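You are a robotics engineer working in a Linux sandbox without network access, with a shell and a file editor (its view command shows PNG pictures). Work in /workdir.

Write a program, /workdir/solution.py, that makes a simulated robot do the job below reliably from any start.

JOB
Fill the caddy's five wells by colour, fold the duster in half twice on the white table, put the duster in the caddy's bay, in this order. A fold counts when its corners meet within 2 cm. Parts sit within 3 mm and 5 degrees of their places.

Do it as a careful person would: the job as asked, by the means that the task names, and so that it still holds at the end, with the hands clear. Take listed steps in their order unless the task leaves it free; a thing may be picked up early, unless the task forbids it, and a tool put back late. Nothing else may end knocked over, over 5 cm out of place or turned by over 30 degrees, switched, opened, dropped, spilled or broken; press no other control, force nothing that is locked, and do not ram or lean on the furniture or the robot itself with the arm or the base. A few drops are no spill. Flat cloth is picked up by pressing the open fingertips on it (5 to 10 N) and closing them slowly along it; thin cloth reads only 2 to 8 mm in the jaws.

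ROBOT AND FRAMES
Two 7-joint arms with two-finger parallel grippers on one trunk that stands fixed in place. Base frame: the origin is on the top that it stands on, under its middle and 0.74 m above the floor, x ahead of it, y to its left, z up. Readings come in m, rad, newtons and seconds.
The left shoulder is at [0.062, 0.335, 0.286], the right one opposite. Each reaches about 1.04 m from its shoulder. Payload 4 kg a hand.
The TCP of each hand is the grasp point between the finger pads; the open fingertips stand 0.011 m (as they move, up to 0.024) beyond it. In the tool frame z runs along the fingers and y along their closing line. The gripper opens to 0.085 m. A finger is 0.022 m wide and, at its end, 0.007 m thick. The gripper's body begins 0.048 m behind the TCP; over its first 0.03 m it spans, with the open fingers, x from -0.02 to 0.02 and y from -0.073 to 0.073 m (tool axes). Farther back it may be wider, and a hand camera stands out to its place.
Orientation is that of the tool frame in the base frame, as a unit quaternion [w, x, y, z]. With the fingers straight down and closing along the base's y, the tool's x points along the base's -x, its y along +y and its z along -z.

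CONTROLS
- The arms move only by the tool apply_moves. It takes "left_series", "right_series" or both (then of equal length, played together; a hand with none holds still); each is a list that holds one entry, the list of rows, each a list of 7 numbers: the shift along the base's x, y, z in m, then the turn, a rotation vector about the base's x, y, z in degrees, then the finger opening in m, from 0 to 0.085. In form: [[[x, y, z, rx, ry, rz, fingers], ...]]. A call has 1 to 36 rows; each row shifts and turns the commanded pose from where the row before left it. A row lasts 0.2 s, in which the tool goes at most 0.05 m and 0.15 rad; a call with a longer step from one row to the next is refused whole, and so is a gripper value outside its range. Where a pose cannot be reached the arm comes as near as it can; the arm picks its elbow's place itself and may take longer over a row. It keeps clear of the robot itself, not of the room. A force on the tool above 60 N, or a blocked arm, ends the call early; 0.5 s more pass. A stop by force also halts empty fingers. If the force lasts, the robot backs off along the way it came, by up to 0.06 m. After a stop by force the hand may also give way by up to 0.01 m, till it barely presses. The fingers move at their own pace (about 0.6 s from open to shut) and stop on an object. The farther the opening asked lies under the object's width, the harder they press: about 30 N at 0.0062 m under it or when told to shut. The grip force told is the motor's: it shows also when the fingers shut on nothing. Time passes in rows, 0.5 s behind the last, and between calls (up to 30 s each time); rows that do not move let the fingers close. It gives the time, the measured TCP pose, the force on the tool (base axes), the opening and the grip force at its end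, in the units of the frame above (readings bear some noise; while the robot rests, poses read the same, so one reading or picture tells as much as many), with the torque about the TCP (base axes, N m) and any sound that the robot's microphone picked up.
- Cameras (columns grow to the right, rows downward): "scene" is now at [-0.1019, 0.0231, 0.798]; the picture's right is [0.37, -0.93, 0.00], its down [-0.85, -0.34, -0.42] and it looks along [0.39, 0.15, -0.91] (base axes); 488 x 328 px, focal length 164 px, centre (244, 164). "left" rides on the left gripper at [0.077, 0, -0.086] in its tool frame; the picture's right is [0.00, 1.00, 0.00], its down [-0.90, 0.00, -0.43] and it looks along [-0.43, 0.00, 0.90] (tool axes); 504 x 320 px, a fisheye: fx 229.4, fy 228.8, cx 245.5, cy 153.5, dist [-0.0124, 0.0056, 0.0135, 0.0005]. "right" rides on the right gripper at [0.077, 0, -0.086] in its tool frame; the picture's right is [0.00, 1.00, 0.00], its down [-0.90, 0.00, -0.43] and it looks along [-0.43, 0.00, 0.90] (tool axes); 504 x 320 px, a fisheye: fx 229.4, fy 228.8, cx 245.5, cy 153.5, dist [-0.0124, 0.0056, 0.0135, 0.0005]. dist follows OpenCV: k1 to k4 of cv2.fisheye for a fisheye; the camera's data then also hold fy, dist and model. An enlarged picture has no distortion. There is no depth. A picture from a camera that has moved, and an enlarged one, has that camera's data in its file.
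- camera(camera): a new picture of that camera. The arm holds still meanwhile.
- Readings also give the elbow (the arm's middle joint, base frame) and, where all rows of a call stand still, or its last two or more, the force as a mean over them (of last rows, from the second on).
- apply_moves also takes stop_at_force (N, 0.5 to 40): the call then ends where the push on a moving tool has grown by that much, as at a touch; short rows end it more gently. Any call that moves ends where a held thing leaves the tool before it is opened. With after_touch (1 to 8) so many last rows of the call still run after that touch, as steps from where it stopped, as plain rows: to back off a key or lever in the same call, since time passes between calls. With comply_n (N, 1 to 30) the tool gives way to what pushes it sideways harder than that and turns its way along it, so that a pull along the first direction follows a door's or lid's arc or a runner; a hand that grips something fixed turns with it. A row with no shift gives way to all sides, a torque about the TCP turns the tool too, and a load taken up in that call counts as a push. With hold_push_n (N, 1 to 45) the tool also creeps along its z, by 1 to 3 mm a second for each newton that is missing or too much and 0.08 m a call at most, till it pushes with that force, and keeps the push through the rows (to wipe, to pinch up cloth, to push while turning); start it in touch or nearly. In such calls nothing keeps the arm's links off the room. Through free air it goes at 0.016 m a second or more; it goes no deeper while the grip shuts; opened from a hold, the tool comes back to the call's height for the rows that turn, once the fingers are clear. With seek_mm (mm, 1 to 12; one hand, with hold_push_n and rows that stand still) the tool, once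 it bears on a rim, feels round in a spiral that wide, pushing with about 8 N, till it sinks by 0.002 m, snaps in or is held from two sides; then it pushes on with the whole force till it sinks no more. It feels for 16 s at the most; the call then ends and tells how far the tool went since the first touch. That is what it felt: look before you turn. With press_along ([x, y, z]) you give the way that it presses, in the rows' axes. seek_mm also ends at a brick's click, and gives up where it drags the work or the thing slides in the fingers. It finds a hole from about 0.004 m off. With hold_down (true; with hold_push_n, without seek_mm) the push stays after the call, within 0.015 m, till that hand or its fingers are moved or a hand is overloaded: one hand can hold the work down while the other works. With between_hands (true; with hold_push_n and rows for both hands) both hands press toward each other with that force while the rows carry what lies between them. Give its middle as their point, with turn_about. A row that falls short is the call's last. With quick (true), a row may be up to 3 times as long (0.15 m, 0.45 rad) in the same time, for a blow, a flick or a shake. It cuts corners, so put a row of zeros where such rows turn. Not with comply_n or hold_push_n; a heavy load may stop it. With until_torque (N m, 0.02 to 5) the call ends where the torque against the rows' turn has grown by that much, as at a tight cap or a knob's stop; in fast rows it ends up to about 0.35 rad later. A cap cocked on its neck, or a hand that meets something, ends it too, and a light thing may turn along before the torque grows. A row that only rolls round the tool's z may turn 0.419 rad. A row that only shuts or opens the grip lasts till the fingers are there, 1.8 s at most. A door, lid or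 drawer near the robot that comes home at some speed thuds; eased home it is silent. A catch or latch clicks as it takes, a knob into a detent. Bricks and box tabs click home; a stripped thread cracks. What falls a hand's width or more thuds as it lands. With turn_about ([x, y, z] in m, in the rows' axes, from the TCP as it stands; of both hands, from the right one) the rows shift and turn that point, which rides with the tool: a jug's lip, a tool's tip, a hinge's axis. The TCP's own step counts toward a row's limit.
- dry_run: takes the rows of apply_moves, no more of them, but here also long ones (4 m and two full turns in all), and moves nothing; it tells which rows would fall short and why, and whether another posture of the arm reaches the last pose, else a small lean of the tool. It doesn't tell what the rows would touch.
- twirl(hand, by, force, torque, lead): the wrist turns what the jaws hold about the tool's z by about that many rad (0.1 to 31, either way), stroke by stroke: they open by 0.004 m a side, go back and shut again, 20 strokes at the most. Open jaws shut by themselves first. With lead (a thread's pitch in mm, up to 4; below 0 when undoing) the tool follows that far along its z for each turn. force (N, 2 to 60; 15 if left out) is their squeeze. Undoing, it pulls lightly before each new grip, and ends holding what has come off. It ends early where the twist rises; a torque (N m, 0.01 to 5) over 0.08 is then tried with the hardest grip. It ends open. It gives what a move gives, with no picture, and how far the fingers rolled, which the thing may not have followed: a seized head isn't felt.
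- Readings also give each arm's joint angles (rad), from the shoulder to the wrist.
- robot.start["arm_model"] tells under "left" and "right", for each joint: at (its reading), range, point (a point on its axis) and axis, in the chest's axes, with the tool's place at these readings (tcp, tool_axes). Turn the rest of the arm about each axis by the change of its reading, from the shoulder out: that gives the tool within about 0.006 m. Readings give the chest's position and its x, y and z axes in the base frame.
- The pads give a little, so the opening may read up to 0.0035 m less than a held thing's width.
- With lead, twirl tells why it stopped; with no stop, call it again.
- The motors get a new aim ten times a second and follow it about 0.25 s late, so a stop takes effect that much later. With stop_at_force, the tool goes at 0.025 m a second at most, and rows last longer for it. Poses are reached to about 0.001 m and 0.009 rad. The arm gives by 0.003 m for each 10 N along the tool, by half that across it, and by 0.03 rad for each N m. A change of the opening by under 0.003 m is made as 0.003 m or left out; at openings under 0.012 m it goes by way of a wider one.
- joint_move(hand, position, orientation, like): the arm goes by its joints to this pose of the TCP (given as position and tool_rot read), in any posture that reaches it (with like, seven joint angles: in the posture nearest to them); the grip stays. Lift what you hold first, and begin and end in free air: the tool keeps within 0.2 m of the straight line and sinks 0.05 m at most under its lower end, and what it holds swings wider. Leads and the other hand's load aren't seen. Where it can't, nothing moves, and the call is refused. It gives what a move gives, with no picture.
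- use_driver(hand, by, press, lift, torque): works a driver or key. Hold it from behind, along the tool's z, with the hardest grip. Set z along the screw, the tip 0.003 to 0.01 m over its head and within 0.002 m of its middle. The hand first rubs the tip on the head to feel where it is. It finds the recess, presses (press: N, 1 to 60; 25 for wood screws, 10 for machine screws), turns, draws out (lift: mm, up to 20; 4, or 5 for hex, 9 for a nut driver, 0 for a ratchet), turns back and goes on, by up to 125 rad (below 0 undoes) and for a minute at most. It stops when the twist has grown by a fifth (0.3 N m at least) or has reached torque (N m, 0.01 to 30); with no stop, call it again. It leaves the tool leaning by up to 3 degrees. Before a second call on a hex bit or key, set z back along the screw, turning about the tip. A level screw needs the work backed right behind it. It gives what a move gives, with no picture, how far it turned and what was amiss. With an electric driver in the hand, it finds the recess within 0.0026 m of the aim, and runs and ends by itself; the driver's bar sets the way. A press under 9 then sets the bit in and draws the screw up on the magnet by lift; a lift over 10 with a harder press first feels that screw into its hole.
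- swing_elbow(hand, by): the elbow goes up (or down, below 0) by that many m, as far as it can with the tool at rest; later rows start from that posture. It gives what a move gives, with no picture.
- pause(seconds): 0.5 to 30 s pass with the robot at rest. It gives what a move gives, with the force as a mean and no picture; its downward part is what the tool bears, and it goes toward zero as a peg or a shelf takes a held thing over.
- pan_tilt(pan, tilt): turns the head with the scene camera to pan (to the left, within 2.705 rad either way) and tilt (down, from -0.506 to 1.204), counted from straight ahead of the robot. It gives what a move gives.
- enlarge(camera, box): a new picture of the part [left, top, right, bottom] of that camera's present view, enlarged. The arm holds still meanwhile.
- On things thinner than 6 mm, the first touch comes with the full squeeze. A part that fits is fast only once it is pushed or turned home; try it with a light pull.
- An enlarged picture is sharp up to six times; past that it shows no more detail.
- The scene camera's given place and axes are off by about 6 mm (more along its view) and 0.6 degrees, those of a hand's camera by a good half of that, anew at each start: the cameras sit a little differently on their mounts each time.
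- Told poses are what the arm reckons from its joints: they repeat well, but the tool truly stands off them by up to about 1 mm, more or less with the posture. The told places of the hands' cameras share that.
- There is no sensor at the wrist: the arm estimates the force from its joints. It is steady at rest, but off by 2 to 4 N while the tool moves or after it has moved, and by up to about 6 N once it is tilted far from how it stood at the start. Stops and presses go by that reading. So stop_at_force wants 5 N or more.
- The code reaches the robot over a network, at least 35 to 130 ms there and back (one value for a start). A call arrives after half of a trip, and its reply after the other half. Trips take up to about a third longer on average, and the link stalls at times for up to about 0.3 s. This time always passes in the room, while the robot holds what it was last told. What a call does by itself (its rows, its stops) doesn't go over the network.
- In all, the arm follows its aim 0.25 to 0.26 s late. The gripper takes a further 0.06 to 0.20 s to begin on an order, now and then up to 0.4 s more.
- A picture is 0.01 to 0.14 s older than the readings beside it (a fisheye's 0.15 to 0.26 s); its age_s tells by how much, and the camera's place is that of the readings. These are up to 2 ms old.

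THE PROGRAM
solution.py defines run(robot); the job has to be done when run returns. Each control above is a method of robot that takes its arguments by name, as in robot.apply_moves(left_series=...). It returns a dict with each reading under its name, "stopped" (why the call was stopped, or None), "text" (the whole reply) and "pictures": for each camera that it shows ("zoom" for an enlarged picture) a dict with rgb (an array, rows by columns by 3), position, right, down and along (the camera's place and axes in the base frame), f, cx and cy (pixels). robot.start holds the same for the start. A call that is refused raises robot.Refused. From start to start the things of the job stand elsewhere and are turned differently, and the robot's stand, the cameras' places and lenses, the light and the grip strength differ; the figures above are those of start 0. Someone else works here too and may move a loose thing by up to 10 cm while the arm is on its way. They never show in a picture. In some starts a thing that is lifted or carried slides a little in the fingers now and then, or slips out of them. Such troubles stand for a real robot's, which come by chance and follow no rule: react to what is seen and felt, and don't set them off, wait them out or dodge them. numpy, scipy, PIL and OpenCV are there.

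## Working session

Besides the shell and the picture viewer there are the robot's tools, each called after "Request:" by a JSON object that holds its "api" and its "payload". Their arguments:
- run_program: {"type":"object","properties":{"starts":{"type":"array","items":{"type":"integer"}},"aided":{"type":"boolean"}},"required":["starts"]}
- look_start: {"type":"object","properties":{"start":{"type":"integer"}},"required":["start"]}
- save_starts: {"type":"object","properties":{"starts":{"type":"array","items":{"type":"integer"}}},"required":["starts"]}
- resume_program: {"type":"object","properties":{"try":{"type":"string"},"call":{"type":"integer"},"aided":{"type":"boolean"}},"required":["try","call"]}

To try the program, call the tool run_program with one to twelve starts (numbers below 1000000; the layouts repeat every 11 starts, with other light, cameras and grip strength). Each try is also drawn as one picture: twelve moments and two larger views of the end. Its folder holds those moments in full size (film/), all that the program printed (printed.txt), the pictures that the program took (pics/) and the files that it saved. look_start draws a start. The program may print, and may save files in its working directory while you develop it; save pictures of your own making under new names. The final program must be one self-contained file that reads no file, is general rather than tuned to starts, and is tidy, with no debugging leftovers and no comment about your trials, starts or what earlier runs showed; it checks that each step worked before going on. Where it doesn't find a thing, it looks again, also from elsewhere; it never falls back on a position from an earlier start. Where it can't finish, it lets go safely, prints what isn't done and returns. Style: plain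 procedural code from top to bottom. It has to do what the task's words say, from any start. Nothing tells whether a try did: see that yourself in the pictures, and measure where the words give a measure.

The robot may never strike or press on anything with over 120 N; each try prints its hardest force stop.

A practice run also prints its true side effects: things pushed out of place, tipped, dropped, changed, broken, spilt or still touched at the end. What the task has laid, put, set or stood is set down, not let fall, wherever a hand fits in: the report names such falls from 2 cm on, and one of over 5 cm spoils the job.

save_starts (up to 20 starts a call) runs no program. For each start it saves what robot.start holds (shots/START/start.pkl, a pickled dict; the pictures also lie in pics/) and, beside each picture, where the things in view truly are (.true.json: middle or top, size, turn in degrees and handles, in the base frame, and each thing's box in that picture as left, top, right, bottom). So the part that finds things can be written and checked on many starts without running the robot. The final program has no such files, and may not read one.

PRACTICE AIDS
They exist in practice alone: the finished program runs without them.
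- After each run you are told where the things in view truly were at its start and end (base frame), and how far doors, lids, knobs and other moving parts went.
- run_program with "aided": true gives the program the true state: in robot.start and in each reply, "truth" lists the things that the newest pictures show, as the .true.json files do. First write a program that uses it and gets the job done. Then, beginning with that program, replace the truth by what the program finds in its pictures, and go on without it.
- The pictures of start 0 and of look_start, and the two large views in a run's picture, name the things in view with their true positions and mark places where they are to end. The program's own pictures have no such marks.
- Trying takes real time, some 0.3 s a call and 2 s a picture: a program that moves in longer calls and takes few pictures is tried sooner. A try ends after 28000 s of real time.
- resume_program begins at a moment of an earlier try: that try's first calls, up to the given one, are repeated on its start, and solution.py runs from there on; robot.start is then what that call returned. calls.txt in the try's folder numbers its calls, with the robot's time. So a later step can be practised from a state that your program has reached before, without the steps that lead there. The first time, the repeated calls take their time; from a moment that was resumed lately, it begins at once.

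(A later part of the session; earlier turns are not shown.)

```bash
cd /workdir; cat src/i_fold.py
```

```text
# ---------------------------------------------------------------- spreading the duster
# A site is a place to pinch: its spot, the heading from the outer finger to the inner one, which stays
# where it is, the turn that lines the pinch up afterwards, and whether it takes a corner.


def end_site(seen, run, sign, angle):
    """The site nearest to a stretch of hem's first (sign 1) or last end (-1) that closes at angle to the hem, or None."""
    points, ways, free = run["points"][::sign], sign * run["ways"][::sign], run["free"][::sign]
    tips = [corner["tip"] for corner in seen["corners"] if corner["clear"] > 0.8 and np.linalg.norm(corner["tip"] - points[0]) < 0.035
            and corner["inward"] @ toward(heading(ways[0]) + 45 * sign) > 0.9]
    extra = int(np.linalg.norm(points[0] - tips[0]) / PACE) if tips else 0
    if tips:
        points = np.vstack([np.linspace(tips[0], points[0], extra, endpoint=False), points])
        ways, free = np.pad(ways, ((extra, 0), (0, 0)), "edge"), np.pad(free, (extra, 0), "edge")
    along, inward = PINCH * toward(angle)
    count = int(along / PACE)
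    first, inside = (4, 0.009) if tips and angle == 45 else (8 if tips else 5, 0.015)
    for k in range(first, len(points) - count - 4):
        if free[k - 4:k + count + 5].min() > 0.025 + inward:
            way, closing = ways[k + count // 2], heading(ways[k + count // 2]) + sign * angle
            return {"spot": points[k] + (inside if k < 6 else 0.015) * sign * left_of(way) + PINCH / 2 * toward(closing), "closing": closing, "way": way,
                    "corner": bool(tips) and k < 12, "start": (k - extra) * PACE, "used": along, "angle": angle}
    return None


def hem_holds(seen, runs):
    """Pairs of sites on one stretch of hem, with the span of cloth between them, the most promising first."""
    holds = []
    for run in runs:
        ends = ([end_site(seen, run, sign, angle) for angle in (0, 20, 45)] for sign in (1, -1))
        options = []
        for a, b in itertools.product(*([site for site in sites if site] for sites in ends)):
            length, chord = len(run["points"]) * PACE - a["start"] - b["start"], b["spot"] - a["spot"]
            span = min(length - a["used"] - b["used"] - 0.006, np.linalg.norm(chord) + 0.01)
            merit = length + sum(0.08 * site["corner"] - 0.0003 * abs(site["angle"] - 45 * site["corner"]) for site in (a, b))
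            if span > (0.115 if a["corner"] or b["corner"] else 0.15):
                sites = [dict(site, twist=wrap(heading(sign * chord) - heading(site["way"]))) for site, sign in ((a, 1), (b, -1))]
                options.append((merit, sites, span))
        holds += sorted(options, key=lambda hold: -hold[0])[:3]
    return [hold[1:] for hold in sorted(holds, key=lambda hold: -hold[0])]


def corner_holds(seen, corners):
    """Pairs of sites at neighbours among the corners, with the span of cloth between them; first those from which whole sides hang."""
    cloth, holds = seen["places"][seen["patch"]], []
    for pair in itertools.permutations(corners, 2):
        chord = pair[1]["tip"] - pair[0]["tip"]
        twists = [wrap(heading(chord) + angle - heading(corner["inward"])) for corner, angle in zip(pair, (45, 135))]
        if 0.26 < np.linalg.norm(chord) < 0.325 and np.abs(twists).max() < 25:
            sites = [{"spot": corner["tip"] + (INSET + PINCH / 2) * corner["inward"], "closing": heading(corner["inward"]),
                      "corner": True, "twist": twist, "angle": "C"} for corner, twist in zip(pair, twists)]
            sides = [cloth[np.abs((cloth - corner["tip"]) @ unit(chord)) < 0.03] - corner["tip"] for corner in pair]
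            merit = min((side @ left_of(unit(chord))).max() for side in sides)
            holds.append((merit - 0.05 * all(near_any(corner, S["laid by"]) for corner in pair), sites, SIDE - 0.081))
    return [hold[1:] for hold in sorted(holds, key=lambda hold: -hold[0])]


def rim_holds(seen, corners):
    """Pairs of sites at one of the corners and far from it on the duster's rim, with the span of cloth between them."""
    inner, shade = (ndimage.distance_transform_edt(seen["patch"]) * FINE > 0.012) * 1.0, ndimage.gaussian_filter(seen["shade"], 1)
    holds = []
    for (rank, corner), length in itertools.product(enumerate(corners), (0.24, 0.21)):
        first, offs = corner["tip"] + (INSET + 0.002 if "clear" in corner else 0.022) * corner["inward"], np.arange(-60, 61, 2)
        rays = first + np.arange(0.03, length, 0.002)[:, None, None] * toward(heading(corner["inward"]) + offs).T
        shades = read_map(seen, shade, rays)
        offs = offs[(read_map(seen, inner, rays).min(0) > 0.5) & (np.abs(shades[2:] - shades[:-2]).max(0) < 0.16)]
        for off, order in ((offs[0], 1), (offs[-1], -1)) if len(offs) else ():
            closing = heading(corner["inward"]) + off
            sites = [{"spot": first + PINCH / 2 * toward(closing), "closing": closing, "corner": True, "twist": 0},
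                     {"spot": first + (length - PINCH / 2) * toward(closing), "closing": closing + 180, "corner": False, "twist": 0}]
            holds.append((length - 0.002 * off * order - 0.1 * rank, sites[::order], length - 2 * PINCH - 0.006))
    return [hold[1:] for hold in sorted(holds, key=lambda hold: -hold[0])]


def clear_corners(seen):
    """The corners that show well enough to be pinched, the best first."""
    return sorted((corner for corner in seen["corners"] if corner["clear"] > 0.85 and corner["depth"] > 0.04),
                  key=lambda corner: -corner["clear"] - 0.15 * corner["bare"] - 4 * min(corner["depth"], 0.06))


def ends_of(seen):
    """The two ends of the duster as it lies, where its corners tend to be, the more pointed one first."""
    cloth, outline = seen["places"][seen["patch"]], outline_of(seen)[0][::4]
    apart = np.linalg.norm(outline[:, None] - outline, axis=2)
    tips = outline[list(np.unravel_index(np.argmax(apart), apart.shape))]
    near = [cloth[np.linalg.norm(cloth - tip, axis=1) < 0.07] for tip in tips]
    return [{"tip": tips[k], "inward": unit(near[k].mean(0) - tips[k]), "depth": 0.056, "bare": 1.0}
            for k in np.argsort([len(points) for points in near])]


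def near_any(corner, spots):
    return any(np.linalg.norm(corner["tip"] - spot) < 0.08 for spot in spots)


def single_sites(seen, runs):
    """Sites by which one hand can draw the duster out: corners and ends, then hem, then the cloth round its middle."""
    corners = sorted(clear_corners(seen) + ends_of(seen), key=lambda corner: corner["bare"] < 0.6 or near_any(corner, S["laid by"]))
    sites = [{"spot": corner["tip"] + (INSET + PINCH / 2 if "clear" in corner else 0.04) * corner["inward"], "closing": heading(corner["inward"]),
              "corner": True, "end": "clear" not in corner} for corner in corners]
    ends = [end_site(seen, run, sign, 0) for run in sorted(runs, key=lambda run: -len(run["points"])) for sign in (1, -1)]
    sites += sorted((site for site in ends if site), key=lambda site: not site["corner"])
    cloth = seen["places"][ndimage.binary_erosion(seen["patch"], iterations=12)]
    middle = cloth.mean(0)
    long, short = np.linalg.svd(cloth[::20] - middle, full_matrices=False)[2]
    for way in (long, -long, short, -short):
        spot = cloth[np.argmin(np.linalg.norm(cloth - middle - 0.7 * ((cloth - middle) @ way).max() * way, axis=1))]
        sites += [{"spot": spot, "closing": heading(-way) + turn, "corner": False} for turn in (90, 0)]
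    return [dict(site, twist=0) for site in sites]


def tried(sites):
    """Whether these sites have been tried in vain since the duster was last laid."""
    return any(len(earlier) == len(sites) and all(np.linalg.norm(a["spot"] - b["spot"]) < 0.01 and abs(wrap(a["closing"] - b["closing"])) < 20
                                                  for a, b in zip(earlier, sites)) for earlier in S["tried"])


def lay_by(seen, lay, sites, span=None):
    """Pinches the duster at one or two sites, lets it hang and draws it out on the table; tells if there was a way to try."""
    def as_held(grips):
        held = {hand: changed(pose, (*PINCH / 2 * jaw_line(pose, site["closing"]), 0, site["twist"]), opening=0.0)
                for (hand, pose), site in zip(grips.items(), sites)}
        return spanned(held, span) if span else held

    leads, liked = [heading(sites[0]["spot"] - seen["places"][seen["patch"]].mean(0))], kite_headings
    if span:
        leads, liked = [heading(sites[1]["spot"] - sites[0]["spot"]) - 90], lambda grips: S["edges"][0][1] + np.array([0, 90])
    for slack, leans in ((0, (0,)), (20, (0,)), (0, (-20, 0, 20)))[:4 - len(sites)]:
        choices = pinch_choices(*((site["spot"], site["closing"], PINCH) for site in sites), slack=slack, leans=leans)
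        choices = [(grips, as_held(grips)) for grips in choices]
        choices = [(grips, held) for grips, held in choices if not span or gap_between(held).min() > 0.012]
        plan = plan_lay([held for _, held in choices], leads, lay, liked) if choices else None
        if plan:
            break
    else:
        return False
    grips = next(grips for grips, held in choices if held is plan["grips"])
    inward = {hand: jaw_line(pose, site["closing"]) for (hand, pose), site in zip(grips.items(), sites)}
    trace("sites", [(site["spot"].round(3).tolist(), round(site["closing"]), site.get("angle", "e" if site.get("end") else "r" if span else None), site["corner"], round(site["twist"])) for site in sites], span, slack, leans, "OVER" if lay is OVER_EDGE else "")
    S["tried"].append(sites)
    sweeps = {hand: -0.02 * site["corner"] * inward[hand] for hand, site in zip(grips, sites)}
    if pinch(grips, seen, 10, {hand: PINCH / 2 * way for hand, way in inward.items()}, sweeps=sweeps):
        S["shares"] = S["shares"] + [share_open(seen)] if span else []
        if follow(plan):
            S["tried"].clear()
    at_corner = [hand for hand, site in zip(grips, sites) if site["corner"] and holding(hand) and S["aim"][hand][2] < 0.06]
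    others = [hand for hand in grips if hand not in at_corner and S["aim"][hand][2] < 0.06]
    if others:
        move_together({hand: changed(S["aim"][hand], z=min(S["aim"][hand][2], 0.038)) for hand in others})
        let_go(*others, opening=0.03)
    if at_corner:
        unpinch({hand: -turned(inward[hand], S["aim"][hand][3] - grips[hand][3]) for hand in at_corner}, 0.07, 0.012)
    return True


def spread(seen):
    """Makes one move toward a flat duster: by two places on its rim while that opens it further, else by one."""
    runs, shares, ends = hem_runs(seen), S["shares"] + [share_open(seen)], ends_of(seen)
    patience = 5 if shares[-1] > 0.85 else 3
    holds = []
    if len(shares) <= patience or max(shares[-patience:]) > max(shares[:-patience]) + 0.03:
        corners = [corner for corner in clear_corners(seen) if corner["bare"] > 0.6]
        if np.linalg.norm(ends[0]["tip"] - ends[1]["tip"]) > 0.35:
            corners += [end for end in ends if not near_any(end, [corner["tip"] for corner in corners])]
        corners.sort(key=lambda corner: not near_any(corner, S["laid by"]))
        pairs = corner_holds(seen, clear_corners(seen))
        holds = [(OVER_EDGE, *hold) for hold in pairs]
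        for sites, span in pairs + hem_holds(seen, runs)[:9] + (rim_holds(seen, corners)[:8] if shares[-1] > 0.3 else []):
            holds += [(lay, sites, span) for lay in (OVER_EDGE, SHEET if all(site["corner"] for site in sites) else FLAPPING)]
    holds += [(KITE, [site]) for site in single_sites(seen, runs)]
    if not any(lay_by(seen, *hold) for hold in holds if not tried(hold[1])):
        if not S["tried"]:
            raise Stuck("the duster can't be pinched where it lies")
        S["tried"].clear()


def reopen(seen):
    """Lifts the badly doubled duster by the corners of its top layer, so that it falls open, and lays it out."""
    corners = [corner for corner in seen["corners"] if corner["clear"] > 0.6 and corner["depth"] > 0.04]
    for hold, lay in itertools.product(corner_holds(seen, corners), (OVER_EDGE, SHEET)):
        if lay_by(seen, lay, *hold):
            break


# ---------------------------------------------------------------- folding the duster

def plan_first_fold(seen, corners):
    """The plan to lift a flat duster by the middles of two facing edges and lay it doubled, or None."""
    for lay in (STRIP_SWUNG, STRIP_OVER_EDGE, STRIP)[0 if S["wall"] else 1:]:
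        plans = []
        for a, b in creases_of(seen, np.array([corner["tip"] for corner in corners])):
            leads, span = heading(b["spot"] - a["spot"]) + np.array([90, -90]), np.linalg.norm(b["spot"] - a["spot"]) - 0.03
            choices = pinch_choices(*((edge["spot"] + 0.016 * edge["inward"], leads[0], 0.034) for edge in (a, b)))
            plan = plan_lay(choices, leads, lay, lambda grips: [0, 180])
            if plan:
                plans.append(dict(plan, stops=[spanned(stop, span) for stop in plan["stops"]]))
        if plans:
            return min(plans, key=lambda plan: plan["cost"])
    return None


def curled(seen, corners, grips):
    """The corners whose tips stand up, going by how they shift between the head's view and the view of the hands over the grips."""
    if not hover(grips):
        return []
    rest()
    pics, high = {hand: look(hand) for hand in grips}, []
    for corner in corners:
        pic = pics[min(grips, key=lambda hand: np.linalg.norm(grips[hand][:2] - corner["tip"]))]
        close = map_duster(pic, around(corner["tip"] + 0.03 * corner["inward"], 0.03)[:, :2], seen["level"])
        sights = [tip_shown(shown, corner) for shown in (seen, close)]
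        if all(sights):
            shift, slant = np.subtract(*sights)
            trace("curl", corner["tip"], shift @ slant / (slant @ slant), np.round(sights, 4).tolist())
            high += [dict(corner, tip=corner["meet"])] * int(shift @ slant / (slant @ slant) > 0.0095)
    return high


# The table's edge gives room for a finger under the cloth, so that a hand can take all its layers by their faces.
END_BITE, CORNER_BITE = 0.016, 0.024  # how far in from an edge and from a corner's tip the fingertips are set
DRAWN_IN = 0.01  # about how much more cloth the jaws draw in as they shut

# The fingertips' way from one end of the doubled duster to the other: share, height, how far the hand is tipped back, opening.
OVER_THE_FOLD = ((0.0, 0.02, 55, 0), (0.055, 0.042, 45, 0), (0.17, 0.072, 25, 0), (0.34, 0.112, 10, 0), (0.5, 0.135, 0, 0),
                 (0.64, 0.108, -15, 0), (0.77, 0.073, -30, 0), (0.88, 0.046, -45, 0), (1.0, 0.02, -55, 0), (1.0, 0.02, -55, 0.016))


def edgewise(spot, z, yaw, lean, out, tilt, opening):
    """The pose of that yaw and lean, tipped so that its wrist leads along out, whose lower fingertip stands at spot and z."""
    pose, tip = make_pose(spot, z, yaw, lean, opening=opening), tipping(out, tilt)
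    pose = oriented(pose, tip @ axes_of(pose))
    pose[:3] -= tip @ at(np.sign(tilt) * out * opening / 2, 0) + (0.024 - 0.013 * (opening / OPEN) ** 2) * axes_of(pose)[:, 2]
< truncated lines 232-287 >
... stands over the table's and its corners suit.

    Gives where its corners then ought to be, or None if there is no way.
    """
    (brink, inland), goals = table_edge, []
    for (edge, out, bite), aside, slant in itertools.product(edges, np.arange(-0.2, 0.21, 0.01), (0, -12, 12, -25, 25)):
        turn = wrap(inland + slant + 180 - heading(out))
        spot = at_brink(brink + aside * left_of(toward(inland)), turned(out, turn))
        goals.append((spot + turned(corners.mean(0) - edge + bite * out, turn), turn, 0.004 * abs(slant)))
    way = plan_slide(corners, goals, suits)
    return slide(seen, corners, *way) if way else None


def ends_of_strip(corners):
    """The two ends of the doubled duster, each as the place to hold it, the way out and the bite."""
    ends = 0.58 * corners[[2, 3]] + 0.42 * corners[[1, 0]]
    return [(ends[k], unit(ends[k] - ends[1 - k]), END_BITE) for k in (0, 1)]


def over_the_fold(grip, corners):
    """The stops by which the grip lays its end of the doubled duster, which lies at corners, on the other one."""
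    near, far = corners[[2, 3]][::1 - 2 * grip["end"]]
    out = unit(near - far)
    start, goal = (corner + grip["inside"] * left_of(out) + bite * out for corner, bite in ((near, -END_BITE), (far, END_BITE)))
    turn = wrap(heading(corners[1] - corners[2]) + heading(corners[0] - corners[3]) - heading(out) - heading(grip["out"]) - 180)
    scale = np.linalg.norm(goal - start) / 0.266
    return [edgewise(start + share * (goal - start), z * scale, grip["yaw"] + share * turn, grip["lean"], turned(grip["out"], share * turn),
                     np.clip(tilt, -grip["ahead"], grip["tilt"]), opening) for share, z, tilt, opening in OVER_THE_FOLD]


def drawn_back(pose):
    return changed(pose, -0.04 * axes_of(pose)[:, 2])


def plan_second_fold(corners, least_tilt=45):
    """The grip at the table's edge by which one end of the doubled duster can be laid on the other, or None."""
    for k, end in enumerate(ends_of_strip(corners)):
        for ahead, grip in itertools.product(range(55, least_tilt - 11, -10), face_grips(*end, least_tilt, (S["near"], other(S["near"])))):
            grip = dict(grip, end=k, ahead=ahead, inside=(grip["spot"] - corners[2 + k]) @ left_of(end[1]))
            stops = over_the_fold(grip, corners)
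            if clear_at_brink(grip["hand"], through(grip["shut"][-1], stops + [drawn_back(stops[-1])])):
                return grip
    return None


def slide_strip(seen, corners):
    return slide_to_brink(seen, corners, S["edges"][2], ends_of_strip(corners), lambda tips: plan_second_fold(tips, 55))


def second_fold(corners, grip):
    """Lays one end of the doubled duster on the other, watching how far the lower half is dragged along.

    Gives the way that its back then faces and which of the back's corners is the closed one, or None.
    """
    hand, out = grip["hand"], grip["out"]
    trace("fold", 2)
    trace("second", hand, grip["spot"], out, grip["tilt"], grip["lean"], grip["ahead"])
    if not (move(hand, *over_the_fold(grip, corners)[:5], step=0.015) and holding(hand)):
        return None
    stops = over_the_fold(grip, dragged(corners, out))
    if not (move(hand, *stops[5:-1], step=0.012) and holding(hand)):
        return None
    glance("over")
    move(hand, *stops[-1:] * 3, drawn_back(stops[-1]), step=0.012)
    return out, int((corners[0] - corners[3]) @ left_of(out) > 0)


def neat(seen, way, folds):
    """The corners of the duster, its back facing way, if it lies neatly folded that many times; else None."""
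    corners = folded_corners(seen, way)
    if corners is None:
        return None
    sides = sides_of(corners)
    trace("neat", folds, sides, share_open(seen))
    over = sides - np.array([SIDE / folds, SIDE / 2] * 2)
    return corners if -0.025 < over.min() and over.max() < 0.02 else None


# From here on the pack's corners begin with the closed one, so that the third is the free one.
def corner_of(corners, k):
    return {"tip": corners[k], "inward": unit(unit(corners[k - 1] - corners[k]) + unit(corners[(k + 1) % 4] - corners[k]))}


def press_down(corner):
    """Strokes the free corners of the pack flat; tells whether a hand could get at them."""
    return any(stroke(None, [corner], inset, 0, 0.036) for inset in (0.034, 0.04, 0.046, 0.054))


def well_folded(seen, pack):
    """Checks that the pack's free corners lie together, if need be after a stroke; gives a new view and its corners there, or None for them."""
    for stroked in (False, True):
        gap = corner_gap(seen, corner_of(pack, 2))
        if gap > 0.02 and (stroked or gap > 0.03 or not press_down(corner_of(pack, 2))):
            return seen, None
        seen = next_look(2)
        pack = found_again(seen, pack)
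        if pack is None or gap <= 0.02:
            break
    return seen, pack


# ---------------------------------------------------------------- into the bay

# The fingertips' way up from the table's edge: how far out, how high, and how far the hand is tipped.
FROM_BRINK = ((0.0, 0.03, 55), (-0.015, 0.08, 45), (-0.05, 0.14, 25), (-0.11, 0.215, 0), (-0.2, 0.235, 0))
# Their way along a diagonal of the bay: how far the held corners are past its middle, how high, and how far the hand is tipped ahead.
ONTO_BAY = ((-0.075, 0.221, 0), (-0.074, 0.181, 10), (-0.023, 0.147, 20), (0.031, 0.095, 35), (0.068, 0.048, 45), (0.102, 0.027, 45))


def hold_on_pack(corners):
    """Where the pack is held: the place of its free corners, the way out and the bite."""
    return corners[2], -corner_of(corners, 2)["inward"], CORNER_BITE


def way_into_bay(pose, bite, turn):
    """The way and the stops by which the near hand, from which the pack hangs in pose, lays it in the bay; None if there is none.

    The hand stays turned to its way as it was at the table's edge, so that the same side of the pack comes to lie below.
    """
    hand, (middle, (along, away)) = S["near"], bay_frame()
    options = []
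    for way, most in itertools.product((unit(away + along), unit(away - along), unit(along - away), unit(-along - away)), (45, 35)):
        yaw = wound(hand, edgewise(middle, 0.1, heading(way) + turn, pose[4], way, 0, 0))[3]
        stops = [edgewise(middle + (ahead - bite) * way, z, yaw, pose[4], way, min(tilt, most), 0.0) for ahead, z, tilt in ONTO_BAY]
        poses = through(stops[0], stops[1:] + [drawn_back(stops[-1])])
        if fits(hand, np.vstack([stops[0], poses]), obstacles(duster=False), 0.04, 0.005) and gap_to_table(poses).min() > 0.01:
            options.append((abs(yaw - pose[3]) + 300 * (way @ away < 0) - 10 * most, way, stops))
    return min(options, key=lambda option: option[0])[1:] if options else None


def plan_carry(corners, least_tilt=35):
    """The near hand's grip at the table's edge by which the pack can be taken to the bay, with the stops that lift it; or None.

    The hand comes by the way on which it will leave.
    """
    for grip in face_grips(*hold_on_pack(corners), least_tilt, [S["near"]]):
        lift, approach = ([edgewise(grip["spot"] + off * grip["out"], z, grip["yaw"], grip["lean"], grip["out"], min(grip["tilt"], tilt), opening)
                           for off, z, tilt in FROM_BRINK] for opening in (0.0, OPEN))
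        approach = approach[:0:-1] + grip["approach"]
        if (clear_at_brink(S["near"], through(grip["shut"][-1], lift)) and clear_at_brink(S["near"], through(approach[0], approach))
                and way_into_bay(lift[-1], CORNER_BITE + DRAWN_IN, grip["turn"])):
            return dict(grip, lift=lift, approach=approach)
    return None


def slide_pack(seen, corners):
    return slide_to_brink(seen, corners, S["edges"][1], [hold_on_pack(corners)], lambda tips: plan_carry(tips, 45))


def carry_pack(hand, goal):
    """Takes the hanging pack to goal, well over the things on the table; tells whether it got there in the jaws."""
    things = obstacles(duster=False)
    things[:, 2] += 0.07 * (things[:, 3] < 0.5)
    arrived = holding(hand) and travel(hand, goal, load=0.215, least=0.24, step=0.025, things=things)
    rest()
    return arrived and holding(hand)


def carry_to_bay(corners, grip):
    """Lifts the pack by its free corners and lays it in the bay; gives the way that they face, or None."""
    hand, out = S["near"], grip["out"]
    trace("fold", 3, grip["tilt"], grip["lean"])
    bite = (dragged(corners + DRAWN_IN * out, out)[2] - grip["spot"]) @ out
    trace("bite", bite)
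    if not move(hand, *grip["lift"], step=0.015):
        return None
    for _ in range(3):
        before, (way, stops) = bay_frame()[0], way_into_bay(S["aim"][hand], bite, grip["turn"]) or (None, None)
        if not (stops and carry_pack(hand, stops[0])):
            return None
        trace("over the bay", way, width(hand), stops[-1])
        if not follow_caddy(look(hand)) or np.linalg.norm(bay_frame()[0] - before) < 0.005:
            break
    if not (move(hand, *stops[1:], step=0.015) and holding(hand)):
        return None
    peek("laid", hand)
    opened = changed(stops[-1], opening=0.022)
    off = drawn_back(opened)
    move(hand, opened, opened, opened, off, changed(off, z=0.13), step=0.015)
    return way


def see_in_bay():
    """Maps the duster in the bay with the near hand's camera."""
    hand = S["near"]
    if not any(view(hand, at(bay_frame()[0], 0), away, 10, (0, 30, -30, 60, -60)) for away in (0.33, 0.42)):
        raise Stuck("the duster can't be checked in the bay")
    follow_caddy(look(hand))
    middle = bay_frame()[0]
    return map_duster(look(hand, around(middle, 0.17)), around(middle, 0.14)[:, :2], 0.012)


def lies_in_bay(way):
    """Whether the duster lies neatly folded within the bay's walls, its free corners together toward way, if need be after a stroke."""
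    for stroked in (False, True):
        seen = see_in_bay()
        (middle, axes), corners = bay_frame(), neat(seen, way, 2) if seen["patch"].any() else None
        inside = np.all(np.abs((seen["places"][seen["patch"]] - middle) @ axes.T) < BAY / 2 + 0.005, axis=1)
        trace("in bay", inside.mean(), (seen["places"][seen["patch"]].mean(0) - middle) @ axes.T)
        if corners is None or inside.mean() < 0.98 or flapped(seen):
            break
        corner = corner_of(corners, np.argmax(corners @ way))
        gap = corner_gap(seen, corner)
        if gap < (0.017 if stroked else 0.02):
            return True
        if stroked or gap > 0.03 or not press_down(corner):
            break
    return False


# ---------------------------------------------------------------- the duster from the heap to the bay

MOST_LOOKS = 120  # one for each move with the duster


def next_look(folds):
    """Clears the hands away and maps the duster, which has been folded that many times."""
    S["looks"] += 1
    if S["looks"] > MOST_LOOKS and not folds:
        raise Stuck("it did not come to lie neatly")
    put_down()
    seen = see_duster(0.002 + 0.003 * folds)
    trace("round", folds, share_open(seen), [] if folds else [corner["lies"] for corner in sheet_corners(seen)])
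    return seen


def touch_up(seen, corners, done):
    """Draws the open duster square or smooths its corners, where that is needed and hasn't been done in vain; tells whether it did."""
    rough, (pair, lack) = [corner for corner in corners if corner["lies"] == "rough"], slackest(corners)
    trace("lack", lack, sides_of(np.array([corner["tip"] for corner in corners])))
    again = done["stretch"] and all(near_any(corner, done["stretch"][-1]) for corner in pair)
    if lack > 0.015 and len(done["stretch"]) < 2 or lack > (0.013 if again else 0.008) and not rough and len(done["stretch"]) < 6:
        done["stretch"].append([corner["tip"] for corner in pair])
        return stretch(seen, pair, lack + 0.003)
    done["smooth"] += [rough] if rough else []
    return 0 < len(rough) and len(done["smooth"]) <= 3 and treat(seen, rough, uncurl if len(done["smooth"]) == 3 else iron)


def lay_flat():
    """Spreads the duster until it lies square with flat corners; gives how it was last seen and the plan for the first fold."""
    done = collections.defaultdict(list)
    while True:
        seen = next_look(0)
        corners, plan = sheet_corners(seen), None
        if len(corners) == 4 and all(corner["lies"] != "hidden" for corner in corners):
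            if touch_up(seen, corners, done):
                continue
            if all(corner["lies"] == "flat" for corner in corners) and slackest(corners)[1] <= 0.013:
                plan = plan_first_fold(seen, corners)
        if plan:
            done["uncurl"].append(curled(seen, corners, plan["grips"]))
            if len(done["uncurl"]) > 3 or not treat(seen, done["uncurl"][-1], uncurl, (0.024, 0.032)[len(done["uncurl"]) % 2]):
                return seen, plan
        else:
            spread(seen)
            done.clear()


def take_at_brink(seen, corners, folds, plan_grip, slide_there):
    """Slides the folded duster to the table's edge and takes it there; gives where its corners lay and the grip, or None."""
    for _ in range(8):
        grip = plan_grip(corners)
        if grip is None:
            corners = slide_there(seen, corners)
        elif take_by_faces(seen, grip):
            return corners, grip
        if corners is not None:
            seen = next_look(folds)
            corners = found_again(seen, corners)
        if corners is None:
            break
    return None


def fold_and_stow():
    """Takes the duster from wherever it lies through both folds into the bay; tells whether it lies well there."""
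    seen, plan = lay_flat()
    trace("fold", 1)
    if not (pinch(plan["grips"], seen, 7) and follow(plan)):
        return False
    let_go(*HANDS)
    S["shares"] = []
    seen = next_look(1)
    strip = neat(seen, plan["way"], 1)
    if strip is None or max(corner_gap(seen, corner_of(strip, k)) for k in (2, 3)) > 0.016:
        reopen(seen)
        return False

    taken = take_at_brink(seen, strip, 1, plan_second_fold, slide_strip)
    laid = second_fold(*taken) if taken else None
    if laid is None:
        return False
    (back, closed), seen = laid, next_look(2)
    pack = neat(seen, back, 2)
    if pack is not None:
        seen, pack = well_folded(seen, np.roll(pack, -closed, axis=0))
    if pack is None:
        return False

    taken = take_at_brink(seen, pack, 2, plan_carry, slide_pack)
    way = carry_to_bay(*taken) if taken else None
    if way is None:
        return False
    if lies_in_bay(way):
        return True
    if S["looks"] > MOST_LOOKS - 12:
        raise Stuck("it lies there, but not neatly")
    seen = see_in_bay()
    if seen["patch"].any():
        spread(seen)
    return False


def fold_duster():
    S.update({"heap": np.zeros((0, 4)), "tried": [], "shares": [], "laid by": [], "looks": 0})
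    while not fold_and_stow():
        pass
    put_down()
```

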